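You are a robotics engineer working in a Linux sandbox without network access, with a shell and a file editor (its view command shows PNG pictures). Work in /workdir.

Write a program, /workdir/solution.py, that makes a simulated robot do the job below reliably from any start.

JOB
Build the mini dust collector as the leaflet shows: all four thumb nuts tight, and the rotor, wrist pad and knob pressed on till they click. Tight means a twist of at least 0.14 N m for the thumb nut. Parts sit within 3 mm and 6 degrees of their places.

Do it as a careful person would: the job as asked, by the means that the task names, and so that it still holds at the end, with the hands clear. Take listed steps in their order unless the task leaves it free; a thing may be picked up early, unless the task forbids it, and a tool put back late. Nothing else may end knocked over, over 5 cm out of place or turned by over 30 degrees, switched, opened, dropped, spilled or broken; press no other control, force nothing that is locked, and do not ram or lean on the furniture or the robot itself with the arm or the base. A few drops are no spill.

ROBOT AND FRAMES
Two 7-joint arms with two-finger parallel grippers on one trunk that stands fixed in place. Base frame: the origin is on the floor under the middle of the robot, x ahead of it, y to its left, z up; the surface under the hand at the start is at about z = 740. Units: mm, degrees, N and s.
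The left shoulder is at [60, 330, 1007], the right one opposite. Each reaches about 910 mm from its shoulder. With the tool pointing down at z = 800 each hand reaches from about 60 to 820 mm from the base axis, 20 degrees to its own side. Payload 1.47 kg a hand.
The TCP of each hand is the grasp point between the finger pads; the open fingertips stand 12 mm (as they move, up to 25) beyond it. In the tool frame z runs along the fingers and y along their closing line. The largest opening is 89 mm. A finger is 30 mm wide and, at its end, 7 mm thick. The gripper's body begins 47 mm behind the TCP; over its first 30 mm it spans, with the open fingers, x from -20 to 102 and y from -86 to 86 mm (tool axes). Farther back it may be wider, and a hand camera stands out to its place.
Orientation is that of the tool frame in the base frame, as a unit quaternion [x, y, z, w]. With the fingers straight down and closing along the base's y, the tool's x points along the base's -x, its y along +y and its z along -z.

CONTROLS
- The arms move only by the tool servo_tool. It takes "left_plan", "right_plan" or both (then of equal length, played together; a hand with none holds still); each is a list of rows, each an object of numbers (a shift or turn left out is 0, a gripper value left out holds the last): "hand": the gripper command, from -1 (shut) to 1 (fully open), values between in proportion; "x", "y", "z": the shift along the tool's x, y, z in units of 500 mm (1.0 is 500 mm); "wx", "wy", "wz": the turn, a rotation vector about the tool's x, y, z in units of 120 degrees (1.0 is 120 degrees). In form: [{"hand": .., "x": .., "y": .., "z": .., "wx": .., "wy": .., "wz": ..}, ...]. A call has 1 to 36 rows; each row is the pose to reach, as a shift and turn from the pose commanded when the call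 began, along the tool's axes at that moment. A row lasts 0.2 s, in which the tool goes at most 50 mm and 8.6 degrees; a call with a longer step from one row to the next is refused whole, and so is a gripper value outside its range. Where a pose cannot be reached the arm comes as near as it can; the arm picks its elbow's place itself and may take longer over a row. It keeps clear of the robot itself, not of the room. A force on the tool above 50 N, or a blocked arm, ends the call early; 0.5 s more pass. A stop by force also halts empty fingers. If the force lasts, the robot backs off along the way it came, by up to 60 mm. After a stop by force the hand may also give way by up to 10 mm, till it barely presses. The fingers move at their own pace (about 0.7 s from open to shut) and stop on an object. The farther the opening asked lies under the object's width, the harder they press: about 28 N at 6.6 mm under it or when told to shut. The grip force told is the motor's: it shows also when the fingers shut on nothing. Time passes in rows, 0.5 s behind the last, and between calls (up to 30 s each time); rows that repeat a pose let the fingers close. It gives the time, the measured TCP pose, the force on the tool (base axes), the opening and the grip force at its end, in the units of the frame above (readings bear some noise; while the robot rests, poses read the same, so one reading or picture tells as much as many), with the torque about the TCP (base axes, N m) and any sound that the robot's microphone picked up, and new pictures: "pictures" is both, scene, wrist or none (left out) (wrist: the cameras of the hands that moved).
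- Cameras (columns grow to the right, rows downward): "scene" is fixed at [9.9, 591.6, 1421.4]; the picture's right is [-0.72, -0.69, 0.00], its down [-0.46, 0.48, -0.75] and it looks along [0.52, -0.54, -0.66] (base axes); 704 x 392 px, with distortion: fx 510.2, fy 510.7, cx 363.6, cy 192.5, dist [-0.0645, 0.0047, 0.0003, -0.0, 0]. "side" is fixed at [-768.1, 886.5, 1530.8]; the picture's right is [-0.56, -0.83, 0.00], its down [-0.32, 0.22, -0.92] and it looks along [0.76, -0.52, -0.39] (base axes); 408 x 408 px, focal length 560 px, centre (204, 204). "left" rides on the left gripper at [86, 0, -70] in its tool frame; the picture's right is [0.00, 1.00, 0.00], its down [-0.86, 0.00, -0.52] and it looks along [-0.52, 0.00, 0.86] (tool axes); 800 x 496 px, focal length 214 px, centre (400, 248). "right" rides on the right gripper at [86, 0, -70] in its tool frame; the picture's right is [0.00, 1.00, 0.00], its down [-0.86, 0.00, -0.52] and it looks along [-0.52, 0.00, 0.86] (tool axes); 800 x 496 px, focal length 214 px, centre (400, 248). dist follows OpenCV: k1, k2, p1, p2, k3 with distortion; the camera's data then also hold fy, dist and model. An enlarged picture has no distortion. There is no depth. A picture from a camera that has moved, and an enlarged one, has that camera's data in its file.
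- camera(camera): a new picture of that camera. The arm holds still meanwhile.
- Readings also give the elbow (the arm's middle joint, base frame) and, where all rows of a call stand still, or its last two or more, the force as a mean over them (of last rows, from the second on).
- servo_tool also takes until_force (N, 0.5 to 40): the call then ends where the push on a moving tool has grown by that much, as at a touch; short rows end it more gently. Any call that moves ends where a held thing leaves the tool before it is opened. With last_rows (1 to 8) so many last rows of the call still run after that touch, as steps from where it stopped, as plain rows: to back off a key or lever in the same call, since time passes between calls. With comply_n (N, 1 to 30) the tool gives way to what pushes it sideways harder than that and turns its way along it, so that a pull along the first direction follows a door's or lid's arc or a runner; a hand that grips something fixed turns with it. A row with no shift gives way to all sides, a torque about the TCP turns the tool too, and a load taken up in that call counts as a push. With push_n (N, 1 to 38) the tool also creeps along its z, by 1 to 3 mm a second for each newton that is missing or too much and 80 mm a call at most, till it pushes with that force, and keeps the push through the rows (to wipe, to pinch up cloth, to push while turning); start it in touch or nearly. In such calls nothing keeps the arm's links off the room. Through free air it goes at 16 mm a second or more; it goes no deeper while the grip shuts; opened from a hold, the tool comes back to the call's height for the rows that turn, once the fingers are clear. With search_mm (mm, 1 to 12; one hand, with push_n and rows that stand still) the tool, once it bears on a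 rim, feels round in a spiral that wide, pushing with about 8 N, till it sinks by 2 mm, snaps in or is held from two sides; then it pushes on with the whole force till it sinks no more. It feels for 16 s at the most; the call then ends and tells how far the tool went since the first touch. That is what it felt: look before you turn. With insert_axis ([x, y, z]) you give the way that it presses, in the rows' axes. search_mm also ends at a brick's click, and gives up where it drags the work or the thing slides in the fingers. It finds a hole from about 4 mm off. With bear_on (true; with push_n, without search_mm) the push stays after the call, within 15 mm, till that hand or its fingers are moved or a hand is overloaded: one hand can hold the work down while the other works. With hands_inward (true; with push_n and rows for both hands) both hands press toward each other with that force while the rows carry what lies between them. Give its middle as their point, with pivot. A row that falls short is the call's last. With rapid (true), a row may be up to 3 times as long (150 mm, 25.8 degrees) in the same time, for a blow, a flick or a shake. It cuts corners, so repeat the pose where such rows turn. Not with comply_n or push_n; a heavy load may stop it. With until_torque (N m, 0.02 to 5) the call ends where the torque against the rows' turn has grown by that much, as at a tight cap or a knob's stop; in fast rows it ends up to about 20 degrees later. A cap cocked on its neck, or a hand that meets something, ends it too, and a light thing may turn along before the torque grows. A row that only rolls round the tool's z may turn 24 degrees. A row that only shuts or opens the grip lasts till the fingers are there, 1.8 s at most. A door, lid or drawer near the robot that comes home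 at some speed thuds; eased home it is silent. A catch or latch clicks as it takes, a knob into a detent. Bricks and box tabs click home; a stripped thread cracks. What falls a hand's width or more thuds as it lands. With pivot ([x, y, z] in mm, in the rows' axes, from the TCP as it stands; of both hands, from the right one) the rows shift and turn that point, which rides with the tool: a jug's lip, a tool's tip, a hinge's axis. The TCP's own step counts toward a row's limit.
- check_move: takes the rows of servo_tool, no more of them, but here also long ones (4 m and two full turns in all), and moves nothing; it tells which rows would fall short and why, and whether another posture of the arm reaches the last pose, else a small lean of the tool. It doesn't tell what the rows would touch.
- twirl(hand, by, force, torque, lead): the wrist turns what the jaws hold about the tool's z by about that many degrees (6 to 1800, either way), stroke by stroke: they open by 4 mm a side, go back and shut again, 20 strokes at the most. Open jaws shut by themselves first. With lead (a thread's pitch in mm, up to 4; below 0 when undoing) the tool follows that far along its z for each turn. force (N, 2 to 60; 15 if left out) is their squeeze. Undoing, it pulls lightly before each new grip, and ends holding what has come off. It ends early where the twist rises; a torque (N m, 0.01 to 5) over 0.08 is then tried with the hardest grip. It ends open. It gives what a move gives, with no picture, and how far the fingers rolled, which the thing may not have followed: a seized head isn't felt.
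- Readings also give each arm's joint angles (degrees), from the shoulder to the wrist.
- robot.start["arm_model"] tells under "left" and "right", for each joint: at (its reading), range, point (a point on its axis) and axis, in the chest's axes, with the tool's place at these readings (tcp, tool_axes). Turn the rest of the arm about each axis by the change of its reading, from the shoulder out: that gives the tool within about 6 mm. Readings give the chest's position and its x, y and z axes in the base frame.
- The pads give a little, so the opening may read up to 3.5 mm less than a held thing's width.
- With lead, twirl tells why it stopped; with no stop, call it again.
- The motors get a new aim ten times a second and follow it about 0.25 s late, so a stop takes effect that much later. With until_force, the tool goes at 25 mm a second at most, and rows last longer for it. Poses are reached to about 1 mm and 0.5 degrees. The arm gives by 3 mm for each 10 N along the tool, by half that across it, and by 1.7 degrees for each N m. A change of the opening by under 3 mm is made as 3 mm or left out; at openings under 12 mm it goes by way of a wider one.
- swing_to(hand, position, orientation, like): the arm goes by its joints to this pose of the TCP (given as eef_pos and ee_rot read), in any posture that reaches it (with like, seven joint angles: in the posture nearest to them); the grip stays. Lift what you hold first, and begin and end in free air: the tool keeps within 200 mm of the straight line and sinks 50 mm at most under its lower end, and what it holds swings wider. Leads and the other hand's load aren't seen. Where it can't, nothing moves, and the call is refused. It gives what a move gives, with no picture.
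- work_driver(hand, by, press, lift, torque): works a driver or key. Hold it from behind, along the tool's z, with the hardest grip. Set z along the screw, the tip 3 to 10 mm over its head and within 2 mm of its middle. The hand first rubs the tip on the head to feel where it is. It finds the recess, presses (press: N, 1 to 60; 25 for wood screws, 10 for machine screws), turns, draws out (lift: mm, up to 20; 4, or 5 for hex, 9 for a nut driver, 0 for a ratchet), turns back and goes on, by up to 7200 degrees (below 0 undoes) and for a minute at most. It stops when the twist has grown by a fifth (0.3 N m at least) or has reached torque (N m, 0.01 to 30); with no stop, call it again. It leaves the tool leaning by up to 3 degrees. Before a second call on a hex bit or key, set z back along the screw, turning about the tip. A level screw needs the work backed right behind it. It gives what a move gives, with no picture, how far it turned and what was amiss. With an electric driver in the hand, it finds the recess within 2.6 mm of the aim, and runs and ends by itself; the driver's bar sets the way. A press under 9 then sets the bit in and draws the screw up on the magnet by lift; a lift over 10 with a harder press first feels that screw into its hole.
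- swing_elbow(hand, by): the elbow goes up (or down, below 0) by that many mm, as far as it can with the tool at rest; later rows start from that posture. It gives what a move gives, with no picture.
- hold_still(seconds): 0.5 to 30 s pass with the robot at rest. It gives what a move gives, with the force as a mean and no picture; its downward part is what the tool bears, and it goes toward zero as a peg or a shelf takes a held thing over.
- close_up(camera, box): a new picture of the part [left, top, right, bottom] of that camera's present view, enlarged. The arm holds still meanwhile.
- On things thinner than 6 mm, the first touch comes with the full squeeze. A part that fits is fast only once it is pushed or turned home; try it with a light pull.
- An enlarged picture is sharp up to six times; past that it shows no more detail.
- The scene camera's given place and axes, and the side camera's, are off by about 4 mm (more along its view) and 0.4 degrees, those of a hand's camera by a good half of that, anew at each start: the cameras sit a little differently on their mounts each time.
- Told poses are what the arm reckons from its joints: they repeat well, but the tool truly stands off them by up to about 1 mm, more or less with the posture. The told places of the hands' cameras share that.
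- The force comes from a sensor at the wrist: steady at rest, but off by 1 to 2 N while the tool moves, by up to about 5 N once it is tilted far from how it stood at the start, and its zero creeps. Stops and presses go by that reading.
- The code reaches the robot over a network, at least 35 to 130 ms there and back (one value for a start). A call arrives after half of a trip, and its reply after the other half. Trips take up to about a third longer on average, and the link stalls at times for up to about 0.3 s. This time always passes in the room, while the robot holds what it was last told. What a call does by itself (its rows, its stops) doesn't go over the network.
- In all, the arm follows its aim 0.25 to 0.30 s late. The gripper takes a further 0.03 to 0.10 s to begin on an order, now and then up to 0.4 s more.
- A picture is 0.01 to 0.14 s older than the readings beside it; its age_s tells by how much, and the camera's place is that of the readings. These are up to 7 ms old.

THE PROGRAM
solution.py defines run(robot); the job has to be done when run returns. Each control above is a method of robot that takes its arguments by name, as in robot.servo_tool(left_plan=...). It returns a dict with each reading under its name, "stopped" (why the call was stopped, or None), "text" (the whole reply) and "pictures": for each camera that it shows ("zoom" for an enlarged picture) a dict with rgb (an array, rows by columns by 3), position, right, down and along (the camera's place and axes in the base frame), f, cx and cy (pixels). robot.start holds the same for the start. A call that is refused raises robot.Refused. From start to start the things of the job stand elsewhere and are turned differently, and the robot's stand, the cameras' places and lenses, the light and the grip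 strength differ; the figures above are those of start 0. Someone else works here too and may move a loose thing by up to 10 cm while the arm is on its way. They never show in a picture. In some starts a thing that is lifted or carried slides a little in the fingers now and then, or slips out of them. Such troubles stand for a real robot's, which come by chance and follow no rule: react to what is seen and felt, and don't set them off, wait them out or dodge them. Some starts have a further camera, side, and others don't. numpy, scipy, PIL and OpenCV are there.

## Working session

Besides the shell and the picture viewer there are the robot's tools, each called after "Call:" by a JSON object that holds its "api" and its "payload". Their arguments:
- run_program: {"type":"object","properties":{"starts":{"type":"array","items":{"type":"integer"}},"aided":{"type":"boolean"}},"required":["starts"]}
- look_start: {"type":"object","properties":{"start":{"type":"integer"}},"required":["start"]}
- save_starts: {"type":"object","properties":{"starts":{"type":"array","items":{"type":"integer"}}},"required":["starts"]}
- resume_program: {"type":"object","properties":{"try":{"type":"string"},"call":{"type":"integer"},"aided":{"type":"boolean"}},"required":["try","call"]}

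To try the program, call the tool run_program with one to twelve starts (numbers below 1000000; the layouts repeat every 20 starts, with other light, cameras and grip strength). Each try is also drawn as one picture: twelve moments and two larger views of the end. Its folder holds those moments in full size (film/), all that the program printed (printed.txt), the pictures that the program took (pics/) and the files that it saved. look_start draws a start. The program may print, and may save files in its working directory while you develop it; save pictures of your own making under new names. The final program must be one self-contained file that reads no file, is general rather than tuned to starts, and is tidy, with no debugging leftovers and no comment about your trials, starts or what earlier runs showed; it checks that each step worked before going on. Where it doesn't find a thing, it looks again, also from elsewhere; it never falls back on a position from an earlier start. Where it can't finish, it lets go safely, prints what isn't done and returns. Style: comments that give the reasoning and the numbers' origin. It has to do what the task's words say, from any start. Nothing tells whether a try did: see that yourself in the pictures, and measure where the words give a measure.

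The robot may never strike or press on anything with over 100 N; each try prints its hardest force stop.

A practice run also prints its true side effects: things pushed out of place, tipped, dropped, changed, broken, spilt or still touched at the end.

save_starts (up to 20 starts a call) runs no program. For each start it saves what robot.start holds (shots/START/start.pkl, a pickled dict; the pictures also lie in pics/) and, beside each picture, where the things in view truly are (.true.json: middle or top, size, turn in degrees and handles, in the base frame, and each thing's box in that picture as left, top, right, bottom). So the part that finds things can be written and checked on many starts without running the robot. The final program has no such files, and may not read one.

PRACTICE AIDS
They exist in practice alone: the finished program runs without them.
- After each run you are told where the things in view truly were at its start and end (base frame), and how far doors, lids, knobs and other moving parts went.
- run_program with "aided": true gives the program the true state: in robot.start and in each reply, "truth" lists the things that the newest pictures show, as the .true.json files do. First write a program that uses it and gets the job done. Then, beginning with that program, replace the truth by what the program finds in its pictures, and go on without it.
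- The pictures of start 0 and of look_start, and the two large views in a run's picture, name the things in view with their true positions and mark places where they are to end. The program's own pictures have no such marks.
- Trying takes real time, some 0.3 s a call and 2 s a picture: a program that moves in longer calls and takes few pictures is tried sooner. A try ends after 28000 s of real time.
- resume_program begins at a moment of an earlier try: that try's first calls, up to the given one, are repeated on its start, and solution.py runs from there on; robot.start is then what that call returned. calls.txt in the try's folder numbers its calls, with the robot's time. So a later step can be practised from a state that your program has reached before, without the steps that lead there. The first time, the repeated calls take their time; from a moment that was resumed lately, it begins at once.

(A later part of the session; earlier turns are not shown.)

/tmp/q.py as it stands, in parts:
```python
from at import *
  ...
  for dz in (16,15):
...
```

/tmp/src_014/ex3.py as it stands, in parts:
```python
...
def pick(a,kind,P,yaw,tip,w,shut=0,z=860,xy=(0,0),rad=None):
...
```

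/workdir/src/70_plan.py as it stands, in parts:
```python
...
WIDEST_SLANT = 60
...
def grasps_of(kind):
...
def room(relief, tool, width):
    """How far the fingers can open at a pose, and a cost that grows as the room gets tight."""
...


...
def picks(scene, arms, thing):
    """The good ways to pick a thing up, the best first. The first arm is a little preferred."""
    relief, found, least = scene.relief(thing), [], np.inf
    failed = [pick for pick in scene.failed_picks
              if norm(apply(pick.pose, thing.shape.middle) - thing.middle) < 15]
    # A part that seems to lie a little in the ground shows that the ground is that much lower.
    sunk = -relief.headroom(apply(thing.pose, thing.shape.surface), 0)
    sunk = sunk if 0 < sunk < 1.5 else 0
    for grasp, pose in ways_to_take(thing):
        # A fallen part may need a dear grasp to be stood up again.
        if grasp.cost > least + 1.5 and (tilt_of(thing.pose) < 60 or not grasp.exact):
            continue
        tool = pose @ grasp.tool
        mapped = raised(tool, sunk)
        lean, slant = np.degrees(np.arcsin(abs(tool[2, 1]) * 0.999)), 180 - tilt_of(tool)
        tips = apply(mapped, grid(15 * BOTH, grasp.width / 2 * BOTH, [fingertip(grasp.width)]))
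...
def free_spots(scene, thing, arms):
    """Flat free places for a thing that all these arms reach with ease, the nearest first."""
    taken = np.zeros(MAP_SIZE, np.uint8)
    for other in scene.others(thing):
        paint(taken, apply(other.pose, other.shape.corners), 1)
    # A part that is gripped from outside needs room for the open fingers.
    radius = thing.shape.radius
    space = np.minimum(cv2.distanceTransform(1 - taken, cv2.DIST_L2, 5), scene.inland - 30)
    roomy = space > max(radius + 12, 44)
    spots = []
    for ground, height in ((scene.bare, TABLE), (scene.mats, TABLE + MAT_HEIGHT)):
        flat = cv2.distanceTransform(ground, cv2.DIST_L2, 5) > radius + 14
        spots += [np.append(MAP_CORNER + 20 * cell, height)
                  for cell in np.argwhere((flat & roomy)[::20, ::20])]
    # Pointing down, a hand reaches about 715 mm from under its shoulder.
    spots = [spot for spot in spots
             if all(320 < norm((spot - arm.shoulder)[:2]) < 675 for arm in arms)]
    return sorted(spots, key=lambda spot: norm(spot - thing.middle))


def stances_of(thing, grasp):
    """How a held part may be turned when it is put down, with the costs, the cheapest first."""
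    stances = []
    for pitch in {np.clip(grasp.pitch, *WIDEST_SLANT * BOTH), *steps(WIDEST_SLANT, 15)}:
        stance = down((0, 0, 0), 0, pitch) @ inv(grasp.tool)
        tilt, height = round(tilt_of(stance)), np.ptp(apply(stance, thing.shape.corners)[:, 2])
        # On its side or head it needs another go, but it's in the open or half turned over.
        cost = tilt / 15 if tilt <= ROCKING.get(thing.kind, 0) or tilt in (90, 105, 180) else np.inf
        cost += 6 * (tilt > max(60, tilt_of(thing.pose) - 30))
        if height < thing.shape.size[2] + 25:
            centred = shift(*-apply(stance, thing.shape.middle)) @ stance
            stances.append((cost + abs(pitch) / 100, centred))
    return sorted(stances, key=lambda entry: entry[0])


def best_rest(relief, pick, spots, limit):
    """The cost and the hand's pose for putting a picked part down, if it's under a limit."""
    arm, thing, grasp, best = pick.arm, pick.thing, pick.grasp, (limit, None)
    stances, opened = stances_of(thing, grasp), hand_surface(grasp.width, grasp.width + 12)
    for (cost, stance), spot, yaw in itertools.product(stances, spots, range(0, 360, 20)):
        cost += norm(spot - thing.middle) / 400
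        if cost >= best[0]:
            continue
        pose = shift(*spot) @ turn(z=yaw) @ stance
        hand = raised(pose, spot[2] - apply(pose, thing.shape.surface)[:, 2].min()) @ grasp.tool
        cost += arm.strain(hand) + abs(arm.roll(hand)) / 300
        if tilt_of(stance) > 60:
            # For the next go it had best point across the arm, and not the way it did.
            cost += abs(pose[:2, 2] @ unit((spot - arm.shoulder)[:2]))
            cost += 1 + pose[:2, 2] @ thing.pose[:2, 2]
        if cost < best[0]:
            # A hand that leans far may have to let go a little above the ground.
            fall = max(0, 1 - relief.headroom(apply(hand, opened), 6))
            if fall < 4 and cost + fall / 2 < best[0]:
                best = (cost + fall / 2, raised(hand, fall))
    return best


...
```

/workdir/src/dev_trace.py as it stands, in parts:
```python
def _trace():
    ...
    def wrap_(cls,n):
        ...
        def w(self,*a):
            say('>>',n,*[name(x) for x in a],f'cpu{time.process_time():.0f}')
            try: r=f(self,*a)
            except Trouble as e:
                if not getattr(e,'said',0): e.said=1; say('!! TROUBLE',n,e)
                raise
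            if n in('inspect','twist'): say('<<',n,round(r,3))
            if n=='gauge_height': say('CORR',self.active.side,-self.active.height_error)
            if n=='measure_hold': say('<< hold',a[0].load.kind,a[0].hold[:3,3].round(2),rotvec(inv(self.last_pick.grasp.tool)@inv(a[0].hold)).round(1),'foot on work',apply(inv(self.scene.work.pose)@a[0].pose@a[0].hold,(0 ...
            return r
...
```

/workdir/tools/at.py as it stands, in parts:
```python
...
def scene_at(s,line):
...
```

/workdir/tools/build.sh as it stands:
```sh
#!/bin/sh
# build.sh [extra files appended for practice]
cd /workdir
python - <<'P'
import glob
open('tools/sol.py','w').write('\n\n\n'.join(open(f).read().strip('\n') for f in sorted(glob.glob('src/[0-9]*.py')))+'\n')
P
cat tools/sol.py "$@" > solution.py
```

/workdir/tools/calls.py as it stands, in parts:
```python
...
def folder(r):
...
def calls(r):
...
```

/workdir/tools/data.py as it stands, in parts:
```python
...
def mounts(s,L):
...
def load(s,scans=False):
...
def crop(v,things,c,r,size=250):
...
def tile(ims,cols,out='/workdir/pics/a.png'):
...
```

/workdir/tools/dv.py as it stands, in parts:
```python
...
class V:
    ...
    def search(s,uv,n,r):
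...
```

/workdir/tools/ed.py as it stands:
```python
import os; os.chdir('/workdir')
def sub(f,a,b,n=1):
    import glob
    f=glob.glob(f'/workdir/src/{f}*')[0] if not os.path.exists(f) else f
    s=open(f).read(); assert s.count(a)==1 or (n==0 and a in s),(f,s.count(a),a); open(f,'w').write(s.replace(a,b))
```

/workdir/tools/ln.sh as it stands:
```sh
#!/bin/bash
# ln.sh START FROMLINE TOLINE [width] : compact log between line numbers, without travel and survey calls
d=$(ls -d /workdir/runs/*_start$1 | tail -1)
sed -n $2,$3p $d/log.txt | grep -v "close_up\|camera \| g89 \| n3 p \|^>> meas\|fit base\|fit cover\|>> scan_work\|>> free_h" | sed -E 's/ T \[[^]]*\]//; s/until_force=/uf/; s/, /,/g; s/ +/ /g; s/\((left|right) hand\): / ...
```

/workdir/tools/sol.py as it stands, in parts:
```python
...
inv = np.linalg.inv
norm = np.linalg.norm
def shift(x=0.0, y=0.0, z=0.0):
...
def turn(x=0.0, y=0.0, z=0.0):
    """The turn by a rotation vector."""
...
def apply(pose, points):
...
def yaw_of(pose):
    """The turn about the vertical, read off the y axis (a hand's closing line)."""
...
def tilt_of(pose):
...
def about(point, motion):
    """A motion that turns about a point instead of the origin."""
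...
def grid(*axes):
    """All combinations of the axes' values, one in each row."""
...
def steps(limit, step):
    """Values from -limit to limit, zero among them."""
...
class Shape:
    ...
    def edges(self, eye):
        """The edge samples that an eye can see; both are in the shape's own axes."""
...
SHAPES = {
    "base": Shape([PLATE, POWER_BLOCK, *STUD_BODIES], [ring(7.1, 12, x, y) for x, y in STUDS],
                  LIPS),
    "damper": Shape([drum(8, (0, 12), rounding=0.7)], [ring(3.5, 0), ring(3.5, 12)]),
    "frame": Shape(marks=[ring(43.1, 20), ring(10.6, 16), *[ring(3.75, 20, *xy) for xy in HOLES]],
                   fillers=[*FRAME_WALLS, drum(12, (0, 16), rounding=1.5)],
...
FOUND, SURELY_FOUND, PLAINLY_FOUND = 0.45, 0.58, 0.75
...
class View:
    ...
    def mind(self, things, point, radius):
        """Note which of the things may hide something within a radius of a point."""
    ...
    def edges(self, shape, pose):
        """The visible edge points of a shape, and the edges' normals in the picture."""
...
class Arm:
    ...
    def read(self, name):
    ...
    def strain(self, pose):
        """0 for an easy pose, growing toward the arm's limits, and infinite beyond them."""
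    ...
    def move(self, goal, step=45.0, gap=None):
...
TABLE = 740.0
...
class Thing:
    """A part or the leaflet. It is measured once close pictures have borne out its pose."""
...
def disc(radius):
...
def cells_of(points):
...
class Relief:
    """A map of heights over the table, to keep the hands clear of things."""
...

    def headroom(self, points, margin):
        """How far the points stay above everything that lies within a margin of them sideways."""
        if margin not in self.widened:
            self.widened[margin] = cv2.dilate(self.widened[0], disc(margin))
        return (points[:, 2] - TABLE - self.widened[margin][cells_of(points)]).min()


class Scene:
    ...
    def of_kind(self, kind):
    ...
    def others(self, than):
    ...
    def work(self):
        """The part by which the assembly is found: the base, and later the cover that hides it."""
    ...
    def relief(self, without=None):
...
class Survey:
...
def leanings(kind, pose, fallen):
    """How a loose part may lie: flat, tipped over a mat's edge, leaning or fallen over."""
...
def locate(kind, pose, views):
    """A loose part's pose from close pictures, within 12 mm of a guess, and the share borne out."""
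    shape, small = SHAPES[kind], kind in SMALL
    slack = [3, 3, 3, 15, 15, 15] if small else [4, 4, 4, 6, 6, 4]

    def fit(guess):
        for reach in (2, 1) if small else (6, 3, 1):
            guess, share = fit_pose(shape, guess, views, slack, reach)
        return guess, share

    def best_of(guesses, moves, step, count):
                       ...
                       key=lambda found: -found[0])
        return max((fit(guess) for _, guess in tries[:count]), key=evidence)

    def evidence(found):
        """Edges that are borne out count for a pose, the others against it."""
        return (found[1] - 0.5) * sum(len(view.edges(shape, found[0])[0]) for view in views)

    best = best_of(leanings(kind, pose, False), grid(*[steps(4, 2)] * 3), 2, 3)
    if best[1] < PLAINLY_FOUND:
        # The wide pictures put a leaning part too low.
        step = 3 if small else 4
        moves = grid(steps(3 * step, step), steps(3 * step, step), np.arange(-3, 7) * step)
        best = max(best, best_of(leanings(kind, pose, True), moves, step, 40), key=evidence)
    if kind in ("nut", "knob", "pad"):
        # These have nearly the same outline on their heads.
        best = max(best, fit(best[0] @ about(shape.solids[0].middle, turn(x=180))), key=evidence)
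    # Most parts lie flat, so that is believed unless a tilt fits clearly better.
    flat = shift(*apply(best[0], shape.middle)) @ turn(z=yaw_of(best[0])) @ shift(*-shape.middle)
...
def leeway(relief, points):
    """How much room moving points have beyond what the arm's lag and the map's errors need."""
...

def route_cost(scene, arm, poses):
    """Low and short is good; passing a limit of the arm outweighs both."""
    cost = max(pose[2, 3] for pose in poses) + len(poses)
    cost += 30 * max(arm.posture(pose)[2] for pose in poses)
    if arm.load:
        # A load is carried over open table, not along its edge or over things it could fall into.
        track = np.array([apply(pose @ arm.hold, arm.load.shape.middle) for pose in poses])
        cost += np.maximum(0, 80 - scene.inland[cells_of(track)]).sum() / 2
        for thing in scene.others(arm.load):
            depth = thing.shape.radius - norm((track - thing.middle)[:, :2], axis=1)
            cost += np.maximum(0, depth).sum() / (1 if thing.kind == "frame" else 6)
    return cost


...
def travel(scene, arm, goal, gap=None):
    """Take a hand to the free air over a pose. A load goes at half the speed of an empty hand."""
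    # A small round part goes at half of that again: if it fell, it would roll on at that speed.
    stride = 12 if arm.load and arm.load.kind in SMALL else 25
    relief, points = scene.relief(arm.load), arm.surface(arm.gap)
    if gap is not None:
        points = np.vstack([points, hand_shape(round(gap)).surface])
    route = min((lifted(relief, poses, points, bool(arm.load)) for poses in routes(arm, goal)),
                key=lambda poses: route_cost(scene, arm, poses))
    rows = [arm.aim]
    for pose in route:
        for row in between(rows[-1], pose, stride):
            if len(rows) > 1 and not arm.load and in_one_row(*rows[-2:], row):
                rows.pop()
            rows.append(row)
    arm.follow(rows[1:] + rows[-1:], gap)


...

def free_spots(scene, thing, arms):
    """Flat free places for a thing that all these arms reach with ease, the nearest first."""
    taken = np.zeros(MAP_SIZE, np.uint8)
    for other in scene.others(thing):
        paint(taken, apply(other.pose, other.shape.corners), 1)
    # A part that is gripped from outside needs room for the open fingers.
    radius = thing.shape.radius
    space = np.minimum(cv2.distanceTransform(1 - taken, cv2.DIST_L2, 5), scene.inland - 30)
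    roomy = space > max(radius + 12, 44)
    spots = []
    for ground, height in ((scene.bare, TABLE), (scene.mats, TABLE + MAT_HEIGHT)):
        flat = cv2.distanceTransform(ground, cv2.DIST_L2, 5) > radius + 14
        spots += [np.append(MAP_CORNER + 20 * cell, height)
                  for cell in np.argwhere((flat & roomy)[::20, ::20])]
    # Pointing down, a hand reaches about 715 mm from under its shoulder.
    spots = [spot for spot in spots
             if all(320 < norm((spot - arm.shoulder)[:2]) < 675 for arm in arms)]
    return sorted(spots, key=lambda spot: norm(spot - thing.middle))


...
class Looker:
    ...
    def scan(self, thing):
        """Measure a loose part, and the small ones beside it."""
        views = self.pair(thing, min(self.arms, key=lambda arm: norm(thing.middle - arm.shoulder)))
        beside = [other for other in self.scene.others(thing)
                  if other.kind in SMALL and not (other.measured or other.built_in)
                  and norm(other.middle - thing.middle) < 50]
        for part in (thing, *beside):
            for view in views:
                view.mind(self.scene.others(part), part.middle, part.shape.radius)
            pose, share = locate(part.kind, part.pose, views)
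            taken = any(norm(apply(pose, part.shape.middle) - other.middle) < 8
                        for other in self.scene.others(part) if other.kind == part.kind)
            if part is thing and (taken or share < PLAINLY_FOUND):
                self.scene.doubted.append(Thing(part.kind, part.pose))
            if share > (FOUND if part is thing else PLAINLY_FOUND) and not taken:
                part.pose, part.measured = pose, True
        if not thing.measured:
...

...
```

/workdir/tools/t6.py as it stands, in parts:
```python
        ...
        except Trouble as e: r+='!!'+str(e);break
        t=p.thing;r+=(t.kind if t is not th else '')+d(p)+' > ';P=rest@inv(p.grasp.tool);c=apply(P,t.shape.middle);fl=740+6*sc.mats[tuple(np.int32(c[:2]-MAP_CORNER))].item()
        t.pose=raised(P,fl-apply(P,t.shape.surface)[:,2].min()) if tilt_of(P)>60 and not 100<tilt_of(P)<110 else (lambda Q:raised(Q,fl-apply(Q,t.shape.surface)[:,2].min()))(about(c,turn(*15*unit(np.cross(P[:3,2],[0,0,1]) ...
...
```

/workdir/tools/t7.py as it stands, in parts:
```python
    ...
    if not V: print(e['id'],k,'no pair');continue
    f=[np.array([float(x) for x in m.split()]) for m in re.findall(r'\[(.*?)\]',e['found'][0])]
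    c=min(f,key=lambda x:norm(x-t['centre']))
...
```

View /workdir/pics/a.png

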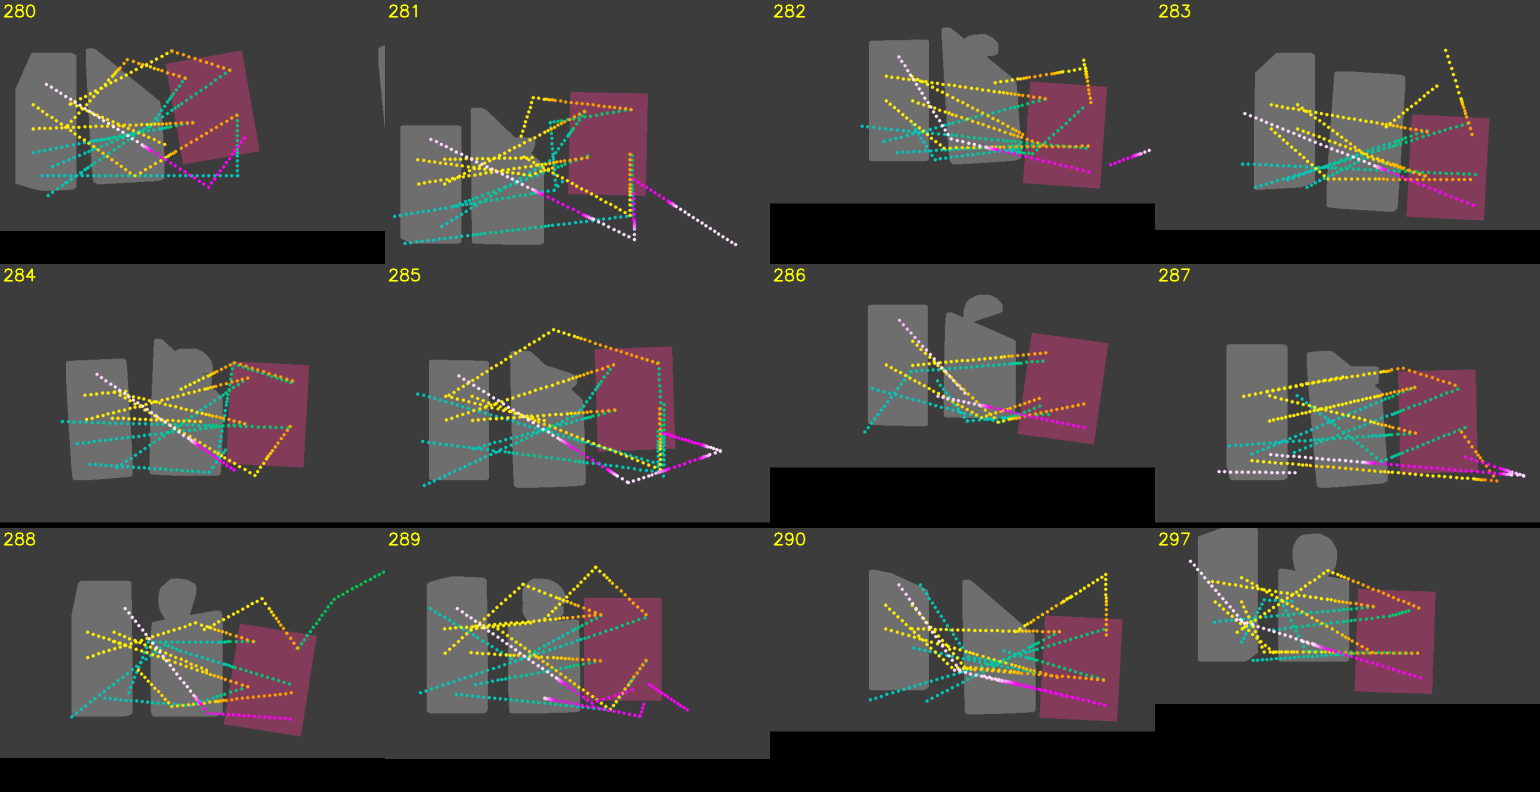

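```bash
cd /workdir && grep -n '^!! TROUBLE' runs/023_*/log.txt | grep -v 'for practice\|held thing' | sed -E 's/runs.023_start//; s/.log.txt//; s/!! TROUBLE//' | cut -c1-90 | grep -v '^28[2567]'; grep -n '^!! TROUBLE' runs/023_start28[2567]/log.txt | grep -v 'for practice\|held thing\|no way\|no grip' | sed -E 's/runs.023_start//; s/.log.txt//; s/!! TROUBLE//' | cut -c1-90;  grep -h '<< twist' runs/023_*/log.txt | awk '{print $3}' | sort -n | tr '\n' ' '
```

```text
280:112: take_hold the damper is no longer where it was
281:136: take_hold the damper is no longer where it was
281:1703: take_hold the knob is no longer where it was
283:1603: take_hold the fingers touched something beside the grille
284:973: take_hold the fingers did not close on the nut
284:1352: take_hold the fingers touched something beside the cover
284:1754: fit there is no way to pick it up
284:1782: scan the knob is out of reach
284:1805: scan the knob is out of reach
289:1647: take_hold the fingers touched something beside the grille
289:1896: take_hold the fingers touched something beside the knob
297:138: measure_hold the damper slipped out of the fingers
282:236: take_hold the damper is no longer where it was
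282:1755: inspect it is not seen in its place
282:1961: take_hold the knob is no longer where it was
282:1995: take_hold the knob is no longer where it was
282:2036: take_hold the knob is no longer where it was
286:314: take_hold the fingers touched something beside the damper
286:368: take_hold the fingers did not close on the damper
286:417: take_hold the fingers touched something beside the damper
286:430: take_hold the fingers touched something beside the damper
286:482: take_hold the fingers did not close on the damper
286:537: take_hold the fingers did not close on the damper
286:621: take_hold the frame is no longer where it was
287:644: take_hold the nut is no longer where it was
0.0 0.01 0.01 0.01 0.01 0.01 0.02 0.02 0.02 0.02 0.03 0.03 0.03 0.09 0.11 0.18 0.19 0.2 0.2 0.21 0.21 0.21 0.21 0.21 0.21 0.21 0.21 0.21 0.21 0.21 0.21 0.21 0.21 0.22 0.22 0.22 0.22 0.22 0.22 0.22 0.22 0.22 0.22 0.22 0.23 0.23 0.23 0.23 0.23 0.23 0.24 0.24 0.24 0.25 0.25 0.25 0.25 0.25 0.25 0.26 0.27 
```

```bash
cd /workdir && export PYTHONPATH=$PYTHONPATH:tools; cat > /tmp/q2.py <<'E'
from at import *
def rep(tag,s,line,kind,drop=True):
    sc,arms,S,z=scene_at(s,line);l=open(folder(s)+'/log.txt').read().split('\n')[line-1]
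    a=[np.array([float(x) for x in m.split()]) for m in re.findall(r'\[(.*?)\]',l)];P=shift(*a[0])@turn(*a[1]);sh=SHAPES[kind];V=z()
    n0=[len(v.edges(sh,P)[0]) for v in V];me=min(sc.of_kind(kind),key=lambda t:norm(t.middle-a[0]))
    for v in V: v.mind(sc.others(me),apply(P,sh.middle),sh.radius)
    R=Relief(sc.mats,[t for t in sc.others(me) if t.built_in])
    print(tag,l[10:70],n0,[len(v.edges(sh,P)[0]) for v in V],'head',round(R.headroom(apply(P,sh.surface),0),1),'mid',round(R.headroom(apply(P,sh.middle)[None],0),1),'frac',np.mean([R.headroom(p[None],0)<-3 for p in apply(P,sh.surface)]).round(2))
for s,k,a,b in((282,'grille',1700,1800),(285,'grille',1380,1487),(286,'damper',300,420),(282,'knob',1850,2030),(284,'knob',1740,1760),(283,'grille',1560,1603),(289,'grille',1600,1647),(289,'knob',1850,1896)):
    for i,l in enumerate(open(folder(s)+'/log.txt').read().split('\n')):
        if a<i<b and l.startswith('   locate '+k): rep(f'{s}:{i+1}',s,i+1,k)
E
python /tmp/q2.py; sh tools/ln.sh 283 1590 1604 150 | tail -7;  sh tools/ln.sh 289 1635 1648 150 | tail -7; sh tools/ln.sh 289 1880 1897 150 | tail -7; grep -h '^TRUE' runs/023_start28[39]/log.txt | grep 'grille\|knob'
```

```text
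282:1716 grille [ 553.67 -122.1   800.98] y85.9 t12.7 moved 15.1 s0.7 [365, 366] [47, 53] head -29.3 mid -7.2 frac 0.67
282:1745 grille [ 556.2  -119.98  802.13] y85.7 t0.0 moved 12.3 s0.76 [365, 366] [40, 40] head -17.9 mid -5.9 frac 0.61
282:1782 grille [ 569.9  -250.65  738.41] y87.0 t0.0 moved 1.9 s0.88  [366, 366] [366, 366] head -1.6 mid 6.4 frac 0.0
285:1408 grille [561.25 -60.54 819.71] y95.1 t0.0 moved 13.9 s0.93 R[ [365, 366] [362, 342] head -0.3 mid 21.7 frac 0.0
285:1449 grille [556.12 -29.9  797.41] y92.5 t23.7 moved 16.7 s0.77 R [396, 389] [130, 128] head -42.4 mid -11.3 frac 0.64
285:1485 grille [553.69 -35.14 802.26] y91.3 t0.0 moved 14.4 s0.76 R[ [365, 366] [40, 52] head -17.7 mid -5.7 frac 0.62
286:307 damper [491.58 -59.63 752.74] y-7.7 t0.0 moved 2.9 s0.87 R[  [98, 98] [98, 98] head 4.7 mid 10.7 frac 0.0
286:352 damper [506.58 -55.58 752.49] y-4.5 t0.0 moved 12.5 s0.89 R[ [98, 98] [98, 98] head 4.5 mid 10.5 frac 0.0
286:359 damper [476.21 146.44 739.7 ] y-9.7 t0.0 moved 4.5 s0.98 R[  [98, 98] [98, 98] head -0.3 mid 5.7 frac 0.0
286:402 damper [476.17 146.42 740.14] y-6.2 t0.0 moved 1.6 s0.98 R[- [98, 98] [98, 98] head 0.1 mid 6.1 frac 0.0
286:409 damper [506.7  -55.84 752.67] y-9.3 t0.0 moved 2.6 s0.86 R[  [98, 98] [98, 98] head 4.7 mid 10.7 frac 0.0
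282:1872 knob [ 469.65 -151.41  824.54] y23.0 t28.0 moved 6.1 s0.95 R [143, 143] [143, 143] head -0.3 mid 11.6 frac 0.0
282:1892 knob [ 510.89 -270.83  741.09] y30.5 t9.5 moved 0.9 s0.88 R[ [143, 143] [142, 141] head -0.6 mid 9.0 frac 0.0
282:1955 knob [ 528.78 -287.17  743.29] y179.2 t102.7 moved 3.1 s0.70 [121, 143] [92, 62] head -10.3 mid 1.5 frac 0.34
282:1989 knob [ 610.13 -295.7   742.2 ] y1.1 t66.6 moved 6.1 s0.66 R[ [143, 143] [99, 102] head -7.0 mid 5.4 frac 0.14
282:2029 knob [ 534.77 -239.82  748.52] y-179.3 t102.0 moved 12.5 s0. [143, 143] [84, 92] head -4.9 mid 6.9 frac 0.07
284:1753 knob [682.25 615.88 732.57] y46.7 t88.4 moved 19.1 s0.75 R[8 [144, 143] [144, 143] head -18.1 mid -7.2 frac 0.65
283:1594 grille [ 505.65 -128.01  823.8 ] y85.8 t10.2 moved 17.1 s0.5 [364, 396] [303, 330] head -7.9 mid 25.7 frac 0.07
289:1639 grille [583.16 -16.78 814.59] y89.5 t9.6 moved 9.5 s0.58 R[  [373, 365] [277, 264] head -14.8 mid 6.5 frac 0.13
289:1890 knob [451.59 -42.75 739.89] y8.5 t0.0 moved 11.4 s0.97 R[0.  [143, 143] [60, 143] head -0.1 mid 7.9 frac 0.0
>> take_hold grille right cost1.3 p0 o0 open26 [ 504.24 -133.04 852.86] y176.2 t169.8 cpu233
#1060 r n12 g26 p [503.6,-136.6,882.3] y176.3 t10.1 q19 F [-0.5,1.8,0.0] gap 26.4 0.1
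#1061 r n2 uf4 p [503.8,-136.5,874.6] y176.2 t10.0 q19 F [-0.3,1.7,0.1] gap 26.4 0.0
 fit grille [ 505.58 -129.72 823.73] y85.5 t9.8 d [-0.04 0.34 -0.07] [-0.3 0.2 -0.3] s0.62 n291 R[ 5.7 -9.2 85.5]
#1065 r n9 uf3 p [504.6,-135.5,863.9] y176.1 t9.5 q20 F [-0.5,1.7,0.4] gap 26.4 0.1 STOP row 7 touch
!! TROUBLE take_hold the fingers touched something beside the grille
grille: the fingers touched something beside the grille
>> take_hold grille right cost1.2 p0 o0 open42 [583.07 -21.67 843.55] y89.5 t170.4 cpu225
#1102 r n11 g42 p [582.9,-22.1,871.7] y89.4 t9.6 q119 F [-0.4,0.3,0.0] gap 41.5 0.0
#1103 r n2 uf4 p [583.3,-21.9,862.0] y89.6 t9.6 q118 F [-0.8,0.5,0.3] gap 41.5 0.1
 fit grille [584.14 -13.18 814.71] y90.1 t10.0 d [0.02 0.55 0.11] [0.4 0.2 0.6] s0.45 n215 R[ 7.9 -7.7 89.8]
#1106 r n8 uf3 p [584.8,-18.0,848.8] y90.1 t10.0 q118 F [-0.6,0.7,1.0] gap 41.5 0.0 STOP row 8 touch
!! TROUBLE take_hold the fingers touched something beside the grille
grille: the fingers touched something beside the grille
 locate knob [451.59 -42.75 739.89] y8.5 t0.0 moved 11.4 s0.97 R[0. 0. 8.5]
>> take_hold knob right cost12.9 p0 o12 open33 [439.59 -42.75 769.46] y-180.0 t180.0 cpu263
#1272 r n15 g33 p [439.9,-43.1,855.1] y-179.9 t0.3 q39 F [-0.1,0.6,-0.1] gap 32.9 0.0
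#1273 r n15 uf4 p [439.5,-42.9,784.9] y-179.9 t0.3 q42 F [0.1,0.9,0.2] gap 32.9 0.0
#1275 r n7 uf3 p [439.7,-43.0,773.2] y-179.9 t0.1 q42 F [0.2,0.5,0.2] gap 32.9 0.1 STOP row 7 touch
!! TROUBLE take_hold the fingers touched something beside the knob
knob: the fingers touched something beside the knob
TRUE grille [505.0, -143.0, 828.0] y86.0 t0 [820.0, 836.0]
TRUE grille [589.0, -34.0, 828.0] y90.0 t0 [820.0, 836.0]
TRUE knob [475.0, -6.0, 828.0] y-46.0 t0 [820.0, 836.0]
TRUE knob [452.0, -43.0, 748.0] y-13.0 t0 [740.0, 756.0]
```

```bash
cd /workdir && export PYTHONPATH=$PYTHONPATH:tools; grep CORR runs/023_start286/log.txt; cat > /tmp/q3.py <<'E'
from at import *
L=calls(286);M=mounts(286,L);last=None
for i in range(150,260):
    T=[(t['name'][-4:],t['centre'],t['yaw'],t['tilt']) for t in (L[i][2].get('truth') or []) if 'base' in t['name'] or 'damper' in t['name'] and t['tilt']] if isinstance(L[i][2],dict) else []
    if len(T)==2 and T!=last: print(i,T);last=T
ims=[]
for line in(307,352):
    sc,arms,S,z=scene_at(286,line);l=open(folder(286)+'/log.txt').read().split('\n')[line-1]
    a=[np.array([float(x) for x in m.split()]) for m in re.findall(r'\[(.*?)\]',l)];P=shift(*a[0])@turn(*a[1])
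    for v in z():
        Q,s=locate('damper',P,z());ims.append(crop(v,[(SHAPES['damper'],Q)],a[0],35,350))
    print(Q[:3,3],s)
tile(ims,4)
E
python /tmp/q3.py; sed -n '308,322p' runs/023_start286/log.txt | cut -c1-150 | tail -8
```

```text
CORR right 3.5386106541934623
CORR right 3.0269373958027472
CORR left -0.7133459688908488
152 [('base', [537.0, -111.0, 767.0], -94.0, 0), ('mper', [491.0, -59.0, 755.0], -18.0, 180)]
183 [('base', [547.0, -110.0, 767.0], -98.0, 0), ('mper', [506.0, -55.0, 755.0], -23.0, 180)]
[491.56 -59.62 749.67] 0.8928571428571429
[506.58 -55.6  749.48] 0.8979591836734694
damper 3: the fingers touched something beside the damper
>> free_hands cpu36
>> take_stock cpu36
#183 318.1s r n20 g89 p [525.6, -378.3, 966.3] y-142.1 t4.4 q-39 F [0.4, 0.6, 0.2] T [-0.07, 0.07, 0.01] gap 88.7 0.0
#184 320.2s r n8 g89 p [540.1, -508.9, 1027.7] y-89.8 t0.3 q-108 F [0.1, 0.5, 0.5] T [-0.05, 0.01, 0.02] gap 88.7 0.0
#185 camera right
#186 322.4s r n7 g89 p [540.3, -309.5, 1027.7] y-89.8 t0.3 q-87 F [0.7, 0.2, 0.5] T [-0.01, 0.09, 0.0] gap 88.7 0.2
#187 camera right
```

```bash
cd /workdir; python - <<'E'
import glob,re,numpy as np
for f in sorted(glob.glob('runs/019_*/log.txt')+glob.glob('runs/023_*/log.txt')):
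    L=open(f).read().split('\n');C={'l':[],'r':[]};E={'l':[],'r':[]};B={'l':[],'r':[]};K={'l':[],'r':[]};h=None;ready=False
    for i,l in enumerate(L):
        m=re.match(r'#\d+ close_up (.)',l)
        if m: h=m[1]
        if l.startswith('CORR'): C[l.split()[1][0]].append(round(float(l.split()[2]),1))
        if l.startswith('>> fit '): ready=True
        m=re.match(r'   (locate|fit) (\w+) \[(.*?)\] y\S+ t(\S+)',l)
        if m and ready and float(m[4])<.5:
            z=float(m[3].split()[2])
            if m[1]=='locate' and m[2] in('nut','rotor','frame','filter','grille','knob','pad') and 742.5<z<752: E[h].append(z-746)
            if m[1]=='fit' and L[i-1].startswith('   fit '+m[2]) and ' close_up' in L[i-2]:
                if m[2]=='base': B[h].append(z-740)
                if m[2]=='cover': K[h].append(z-749)
    g=lambda v:f'{np.median(v):4.1f}' if v else '   -'
    print(f[5:17],*[f"| {h} corr {str(C[h]):12s} parts {g(E[h])} base {g(B[h])} cover {g(K[h])}" for h in 'lr'])
E
```

```text
019_start244 | l corr [-0.7]       parts -0.1 base -0.0 cover -0.5 | r corr [-0.5, -1.3] parts -1.4 base -2.5 cover -1.3
019_start245 | l corr [0.3]        parts  0.0 base -0.3 cover -0.5 | r corr [-0.8, -1.0] parts -0.7 base  0.1 cover -0.4
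019_start246 | l corr [-0.1]       parts -0.0 base -0.1 cover -0.3 | r corr [-0.8, -1.2] parts -0.9 base -0.8 cover -1.0
019_start249 | l corr [-0.0]       parts -0.1 base -0.3 cover -0.4 | r corr [-0.7, -0.5] parts -0.4 base  0.1 cover -0.4
019_start250 | l corr [-0.2]       parts  0.1 base  0.1 cover -0.4 | r corr [-0.7, -0.9] parts -0.7 base -0.4 cover -0.8
019_start251 | l corr [-0.8]       parts -0.5 base -0.7 cover -1.0 | r corr [-0.2, -0.2] parts    - base -0.5 cover -0.4
019_start252 | l corr [-0.4]       parts -0.4 base -0.5 cover -0.8 | r corr [-1.0, -1.4] parts -1.1 base -2.2 cover -1.0
019_start254 | l corr [-0.3]       parts  0.0 base -0.4 cover -0.4 | r corr [-0.5, -0.6] parts -0.7 base -0.6 cover -0.6
019_start256 | l corr [-1.2]       parts -0.7 base -0.1 cover -0.8 | r corr [-0.3, -1.0] parts    - base -0.4 cover -0.9
019_start257 | l corr [-0.2]       parts  0.0 base -0.3 cover -0.5 | r corr [-0.4, -0.5] parts -0.7 base -0.3 cover -0.8
019_start258 | l corr [-1.0]       parts -0.6 base -0.4 cover -0.9 | r corr [-0.3, -0.7] parts -0.9 base -0.7 cover -1.1
019_start259 | l corr [-0.3]       parts -0.2 base -0.1 cover -0.4 | r corr [-0.9, -0.6] parts -0.7 base -0.4 cover -0.6
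023_start280 | l corr [0.2]        parts  0.1 base -0.0 cover  0.0 | r corr [-0.9, -1.0] parts -0.6 base  0.7 cover -0.4
023_start281 | l corr [-0.4]       parts -0.2 base -0.2 cover -0.4 | r corr [-0.7, 0.5]  parts  0.7 base  1.2 cover  0.9
023_start282 | l corr [-0.5]       parts -0.4 base -0.6 cover -0.6 | r corr [-0.5, -0.7] parts -0.5 base -0.4 cover -0.8
023_start283 | l corr [-1.0]       parts -1.0 base -0.9 cover -1.0 | r corr [-0.9, -0.6] parts -0.6 base -0.2 cover -0.6
023_start284 | l corr [-0.8]       parts -0.6 base -0.4 cover -0.8 | r corr [-0.6, -0.7] parts -0.9 base -0.5 cover -1.0
023_start285 | l corr [-0.5]       parts  0.0 base -0.1 cover -0.4 | r corr [-0.5, -0.4] parts -0.2 base  0.1 cover -0.4
023_start286 | l corr [-0.7]       parts  0.1 base -0.4 cover  0.1 | r corr [3.5, 3.0]   parts  0.5 base  3.6 cover  3.2
023_start287 | l corr [-0.5]       parts -0.6 base -0.3 cover -0.7 | r corr [-0.8, -1.1] parts -1.0 base -0.6 cover -1.0
023_start288 | l corr [0.6]        parts  0.0 base -0.0 cover -0.2 | r corr [-0.5, -0.5] parts    - base -0.6 cover -0.4
023_start289 | l corr [-0.7]       parts -0.5 base -0.4 cover -0.7 | r corr [-0.2, -0.1] parts -0.5 base  0.0 cover -0.5
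023_start290 | l corr [-0.2]       parts -0.2 base  0.1 cover -0.4 | r corr [-0.4, -1.1] parts -1.0 base -0.4 cover -1.1
023_start297 | l corr [-0.1]       parts -0.1 base -0.2 cover -0.6 | r corr [-0.5, -0.5] parts -0.4 base -0.3 cover -0.5
```

```bash
cd /workdir && export PYTHONPATH=$PYTHONPATH:tools; grep -c can_turn_over src/70_plan.py; python - <<'E'
from ed import *
sub('50','''    def headroom(self, points, margin):
        """How far the points stay above everything that lies within a margin of them sideways."""
        if margin not in self.widened:
            self.widened[margin] = cv2.dilate(self.widened[0], disc(margin))
        return (points[:, 2] - TABLE - self.widened[margin][cells_of(points)]).min()
''','''    def heights_of(self, points, margin=0):
        """How far each point is above everything that lies within a margin of it sideways."""
        if margin not in self.widened:
            self.widened[margin] = cv2.dilate(self.widened[0], disc(margin))
        return points[:, 2] - TABLE - self.widened[margin][cells_of(points)]

    def headroom(self, points, margin):
        return self.heights_of(points, margin).min()
''')
sub('80','''        for part in (thing, *beside):
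''','''        solid = Relief(self.scene.mats, [other for other in self.scene.things if other.built_in])
        for part in (thing, *beside):
''')
sub('80','''            taken = any(norm(apply(pose, part.shape.middle) - other.middle) < 8
                        for other in self.scene.others(part) if other.kind == part.kind)
            if part is thing and (taken or share < PLAINLY_FOUND):
                self.scene.doubted.append(Thing(part.kind, part.pose))
            if share > (FOUND if part is thing else PLAINLY_FOUND) and not taken:
''','''            # A fit is false if it is on a part's twin, or mostly inside the table or the assembly.
            twins = [other for other in self.scene.others(part) if other.kind == part.kind]
            if (any(norm(apply(pose, part.shape.middle) - twin.middle) < 8 for twin in twins)
                    or np.median(solid.heights_of(apply(pose, part.shape.surface))) < -3):
                share = 0
            if part is thing and share < PLAINLY_FOUND:
                self.scene.doubted.append(Thing(part.kind, part.pose))
            if share > (FOUND if part is thing else PLAINLY_FOUND):
''')
sub('55','''    if best[1] < PLAINLY_FOUND:
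        # The wide pictures put''','''    if best[1] < PLAINLY_FOUND and not small:
        # On top of something of its own colour, a part is placed less well by the wide pictures.
        moves = grid(steps(30, 3), steps(30, 3), steps(9, 3))
        best = max(best, best_of(leanings(kind, pose, False), moves, 3, 3), key=evidence)
    if best[1] < PLAINLY_FOUND:
        # The wide pictures put''')
sub('55','''from close pictures, within 12 mm of a guess, and the share borne out.''','''from close pictures, near a guess, and the share borne out.''')
sub('60','''def route_cost(scene, arm, poses):''','''def route_cost(scene, relief, arm, poses):''')
sub('60','''        # A load is carried over open table, not along its edge or over things it could fall into.
        track = np.array([apply(pose @ arm.hold, arm.load.shape.middle) for pose in poses])
        cost += np.maximum(0, 80 - scene.inland[cells_of(track)]).sum() / 2
        for thing in scene.others(arm.load):
            depth = thing.shape.radius - norm((track - thing.middle)[:, :2], axis=1)
            cost += np.maximum(0, depth).sum() / (1 if thing.kind == "frame" else 6)
''','''        # The farther a load could fall, the farther it is kept from the table's edge.
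        track = np.array([apply(pose @ arm.hold, arm.load.shape.middle) for pose in poses])
        falls = relief.heights_of(track)
        cost += (falls / 10 + np.maximum(0, 50 + falls - scene.inland[cells_of(track)]) / 2).sum()
        # Nor does it pass over things that it could fall into, unless the cover is on them.
        for thing in scene.others(arm.load):
            if not (thing.built_in and scene.work.kind == "cover"):
                depth = thing.shape.radius - norm((track - thing.middle)[:, :2], axis=1)
                cost += np.maximum(0, depth).sum() / (1 if thing.kind == "frame" else 6)
''')
sub('60','route_cost(scene, arm, poses))','route_cost(scene, relief, arm, poses))')
sub('60','''    rows = [arm.aim]
''','''    # The fingers move sooner than the arm does, so they wait till the hand has risen clear.
    if gap is not None and abs(gap - arm.gap) > 5 and leeway(relief, apply(arm.aim, points)) < -5:
        arm.move(route[0])
    rows = [arm.aim]
''')
sub('70','''    # A part that seems to lie a little in the ground shows that the ground is that much lower.
''','''    # A part that seems to lie a little in the ground, or over it, shows where the ground is.
''')
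sub('70','if 0 < sunk < 1.5 else 0','if -4.5 < sunk < 1.5 else 0')
sub('70','''    """Flat free places for a thing that all these arms reach with ease, the nearest first."""''','''    """Flat free places for a thing that all these arms reach, the nearest first."""''')
sub('70','''    # Pointing down, a hand reaches about 715 mm from under its shoulder.
    spots = [spot for spot in spots
             if all(320 < norm((spot - arm.shoulder)[:2]) < 675 for arm in arms)]
    return sorted(spots, key=lambda spot: norm(spot - thing.middle))
''','''    # Pointing down, a hand reaches about 715 mm from under its shoulder; with ease, 675 mm.
    easy, far = ([spot for spot in spots
                  if all(320 < norm((spot - arm.shoulder)[:2]) < reach for arm in arms)]
                 for reach in (675, 705))
    return sorted(easy or far, key=lambda spot: norm(spot - thing.middle))
''')
sub('70','''        cost += 6 * (tilt > max(60, tilt_of(thing.pose) - 30))
''','''        cost += 6 * (tilt > max(60, tilt_of(thing.pose) - 30))
        # A mere pinch leaves the part lying as it did.
        cost += tilt_of(thing.pose) / 10 * (not grasp.exact)
''')
sub('70','''def best_rest(relief''','''def can_turn_over(relief, arm, kind, pose):
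    """Whether an arm has room to lean as far as it must to turn a part that lies on its head."""
    return any(arm.strain(pose @ grasp.tool) < 0.5
               and room(relief, pose @ grasp.tool, grasp.width)[0] == 0 for grasp in grasps_of(kind)
               if abs(grasp.pitch) == 180 - WIDEST_SLANT and grasp.overlap == 0)


def best_rest(relief''')
sub('70','''        if tilt_of(stance) > 60:
''','''        if tilt_of(stance) > 150:
            cost += 3 * (cost < best[0] and not can_turn_over(relief, arm, thing.kind, pose))
        elif tilt_of(stance) > 60:
''')
E
sh tools/build.sh; python tools/lint.py; sed -i '/^th.pose=shift(450,450,756)/,$d' /tmp/q.py; python /tmp/q.py
```

```text
0
unused local shape in edges
2148 lines; {100: 0, 105: 0, 110: 0, 115: 0, 120: 0}
Still running in the background as job /tmp/bash_jobs.1000/a56ce9682dba (pid 7596).
```

```bash
cd /workdir; J=/tmp/bash_jobs.1000/a56ce9682dba; cat $J/stdout $J/stderr $J/rc; kill -- -$(cat $J/pid) 2>/dev/null; sed -n '/^def best_rest/,/^def plan_clearing/p' src/70_plan.py
```

```text
0
unused local shape in edges
2148 lines; {100: 0, 105: 0, 110: 0, 115: 0, 120: 0}
def best_rest(relief, pick, spots, limit):
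    """The cost and the hand's pose for putting a picked part down, if it's under a limit."""
    arm, thing, grasp, best = pick.arm, pick.thing, pick.grasp, (limit, None)
    stances, opened = stances_of(thing, grasp), hand_surface(grasp.width, grasp.width + 12)
    for (cost, stance), spot, yaw in itertools.product(stances, spots, range(0, 360, 20)):
        cost += norm(spot - thing.middle) / 400
        if cost >= best[0]:
            continue
        pose = shift(*spot) @ turn(z=yaw) @ stance
        hand = raised(pose, spot[2] - apply(pose, thing.shape.surface)[:, 2].min()) @ grasp.tool
        cost += arm.strain(hand) + abs(arm.roll(hand)) / 300
        if tilt_of(stance) > 150:
            cost += 3 * (cost < best[0] and not can_turn_over(relief, arm, thing.kind, pose))
        elif tilt_of(stance) > 60:
            # For the next go it had best point across the arm, and not the way it did.
            cost += abs(pose[:2, 2] @ unit((spot - arm.shoulder)[:2]))
            cost += 1 + pose[:2, 2] @ thing.pose[:2, 2]
        if cost < best[0]:
            # A hand that leans far may have to let go a little above the ground.
            fall = max(0, 1 - relief.headroom(apply(hand, opened), 6))
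            if fall < 4 and cost + fall / 2 < best[0]:
                best = (cost + fall / 2, raised(hand, fall))
    return best


def plan_shifting(scene, choices, takers):
    """The best pick and resting pose to stand a part where one of the takers gets a plain grip."""
    thing = choices[0].thing
    relief, best, tried = scene.relief(thing), (np.inf, None), set()
    spots = {arm: free_spots(scene, thing, [arm] if arm in takers else [arm, takers[0]])
             for arm in {pick.arm for pick in choices}}
    for pick in choices:
        alike = (pick.arm, pick.grasp.pitch, pick.grasp.offset, pick.grasp.cost)
        if pick.cost < best[0] and alike not in tried:
            tried.add(alike)
            few = spots[pick.arm][:30:5] + spots[pick.arm][30:300:30]
            cost, rest = best_rest(relief, pick, few, best[0] - pick.cost)
            if rest is not None:
                best = (pick.cost + cost, (pick, rest))
    return best[1]


def plan_clearing(scene, arms, step, choices):cat: /tmp/bash_jobs.1000/a56ce9682dba/rc: No such file or directory
```

```bash
cd /workdir && export PYTHONPATH=$PYTHONPATH:tools; python - <<'E'
from ed import *
sub('70','''        if tilt_of(stance) > 150:
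            cost += 3 * (cost < best[0] and not can_turn_over(relief, arm, thing.kind, pose))
        elif tilt_of(stance) > 60:
''','''        if tilt_of(stance) > 60:
''')
sub('70','''def can_turn_over(relief, arm, kind, pose):
    """Whether an arm has room to lean as far as it must to turn a part that lies on its head."""
    return any(arm.strain(pose @ grasp.tool) < 0.5
               and room(relief, pose @ grasp.tool, grasp.width)[0] == 0 for grasp in grasps_of(kind)
               if abs(grasp.pitch) == 180 - WIDEST_SLANT and grasp.overlap == 0)


''','')
sub('70','''def free_spots(scene, thing, arms):
    """Flat free places for a thing that all these arms reach, the nearest first."""''','''def can_turn_over(relief, arm, spot):
    """Whether an arm could lean far enough at a spot to turn over a knob that lay on its head."""
    pose = shift(*spot) @ about(SHAPES["knob"].middle, turn(y=180))
    return any(arm.strain(pose @ grasp.tool) < 0.5
               and room(relief, pose @ grasp.tool, grasp.width)[0] == 0
               for grasp in grasps_of("knob") if grasp.overlap == 0)


def free_spots(scene, thing, arms):
    """A choice of flat free places for a thing, most of them near, that all these arms reach."""''')
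sub('70','''    return sorted(easy or far, key=lambda spot: norm(spot - thing.middle))
''','''    spots = sorted(easy or far, key=lambda spot: norm(spot - thing.middle))
    spots, relief = spots[:30:5] + spots[30:300:30], scene.relief(thing)
    if tilt_of(thing.pose) > 150:
        return [spot for spot in spots if can_turn_over(relief, arms[0], spot)] or spots
    return spots
''')
sub('70','''            few = spots[pick.arm][:30:5] + spots[pick.arm][30:300:30]
            cost, rest = best_rest(relief, pick, few, best[0] - pick.cost)
''','''            cost, rest = best_rest(relief, pick, spots[pick.arm], best[0] - pick.cost)
''')
E
sh tools/build.sh; python tools/lint.py; timeout 300 python -u /tmp/q.py
```

```text
unused local shape in edges
2150 lines; {100: 0, 105: 0, 110: 0, 115: 0, 120: 0}
(630, -110, 740) 16 [0, 150, 165, 180] r9.2p-180o0d3 [530.  30.] tilt 180 3
(630, -110, 740) 15 [0, 150, 165, 180] r9.2p-180o0d3 [530.  30.] tilt 180 3
(630, -30, 740) 16 [120, 150, 165, 180] r11.9p-120o-11d0 [542.  60.] tilt 105 3
(630, -30, 740) 15 [120, 150, 165, 180] r11.9p-120o-11d0 [542.  60.] tilt 105 3
(570, 70, 746) 16 [120, 150, 165, 180] l11.4p-120o-11d0 [578.  83.] tilt 105 3
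(570, 70, 746) 15 [120, 150, 165, 180] l11.4p-120o-11d0 [578.  83.] tilt 105 3
(690, -350, 740) 16 [0, 120, 150, 165, 180] r11.6p-120o-11d0 [ 693. -335.] tilt 105 2
(690, -350, 740) 15 [0, 120, 150, 165, 180] r11.6p-120o-11d0 [ 693. -335.] tilt 105 2
(450, -650, 740) 16 [0, 120, 150, 165, 180] r11.9p-120o-11d0 [ 462. -623.] tilt 105 2
(450, -650, 740) 15 [0, 120, 150, 165, 180] r11.9p-120o-11d0 [ 462. -623.] tilt 105 2
(450, 450, 740) 16 [150, 165, 180] l8.9p-180o0d3 [570. 370.] tilt 180 2
(450, 450, 740) 15 [150, 165, 180] l8.9p-180o0d3 [570. 370.] tilt 180 2
```

```bash
cd /workdir && export PYTHONPATH=$PYTHONPATH:tools; python - <<'E'
s=open('tools/t6.py').read()
if 'p.grasp.exact' not in s:
    s=s.replace("P=rest@inv(p.grasp.tool);","P=rest@inv(p.grasp.tool) if p.grasp.exact else rest@inv(p.tool)@t.pose;")
    open('tools/t6.py','w').write(s)
E
cat > /tmp/q4.py <<'E'
from at import *
for s,line in((283,1594),(289,1639),(282,1716),(285,1449)):
    sc,arms,S,z=scene_at(s,line);ls=open(folder(s)+'/log.txt').read().split('\n')[:line];l=[x for x in ls if x.startswith('   find grille')][-1]
    c=np.array([float(x) for x in re.search(r'\[(.*?)\]',l)[1].split()]);me=sc.of_kind('grille')[0];V=z();G=shift(*c)@turn(z=yaw_of(me.pose))@shift(*-me.shape.middle)
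    for v in V: v.mind(sc.others(me),c,80)
    t0=time.time();P,sh=locate('grille',G,V);solid=Relief(sc.mats,[t for t in sc.things if t.built_in and t is not me])
    print(s,c,'->',apply(P,me.shape.middle).round(1),round(tilt_of(P)),round(sh,2),'true',me.middle,np.median(solid.heights_of(apply(P,me.shape.surface))).round(1),round(time.time()-t0))
E
(timeout 520 python -u tools/t6.py 11 70 nut knob nut damper pad > /tmp/a.txt 2>&1 &) ; timeout 200 python -u /tmp/q4.py; timeout 330 python -u tools/t6.py 12 50 nut knob > /tmp/b.txt 2>&1; sleep 5; wc -l /tmp/a.txt /tmp/b.txt; grep -h '!!\|> .*> .*> ' /tmp/a.txt /tmp/b.txt | cut -c1-230
```

```text
283 [ 492. -125.  821.] -> [ 492.  -120.1  823.3] 3 0.63 true [ 505. -143.  828.] 10.1 30
289 [580. -13. 814.] -> [581.1  -9.2 799.8] 0 0.61 true [589. -34. 828.] -14.2 31
282 [ 556. -119.  824.] -> [ 551.9 -117.9  810. ] 0 0.67 true [ 571. -251.  748.] -4.0 34
285 [557. -34. 821.] -> [556.1 -34.7 809.6] 0 0.76 true [ 598. -147.  786.] -4.4 3
  70 /tmp/a.txt
  50 /tmp/b.txt
 120 total
121 nut t90 at [551. -14.] h8 w[26. 35.]: !!there is no way to pick it up 1s
133 nut t0 at [584.  26.] h9 w[14. -3.]: !!there is no way to pick it up 1s
124 nut t0 at [529. -51.] h9 w[-23.  14.]: !!there is no way to pick it up 1s
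134 nut t180 at [510. 265.] h6 w[-305.   -4.]: r11.4p-120o-11d0w22(180) > r4.4p75o0d6w22(90) > r6.4p-30o-9d3w22(90) > r1.0(0) 9s
121 nut t180 at [643. -12.] h0 w[ 28. 127.]: l9.4p-180o0d3w22(180) > l11.6p-120o-11d0w22(180) > l6.2p-30o-9d3w22(90) > l0.7(0) 11s
124 nut t180 at [557. -55.] h9 w[-21.  43.]: !!there is no way to pick it up 1s
134 nut t180 at [ 599. -121.] h0 w[86. 58.]: l10.9p-180o-5d3w22(180) > l11.5p-120o-11d0w22(180) > l6.4p-90o-11d6w22(90) > l6.4p75o-9d3w22(90) > l0.7(0) 10s
```

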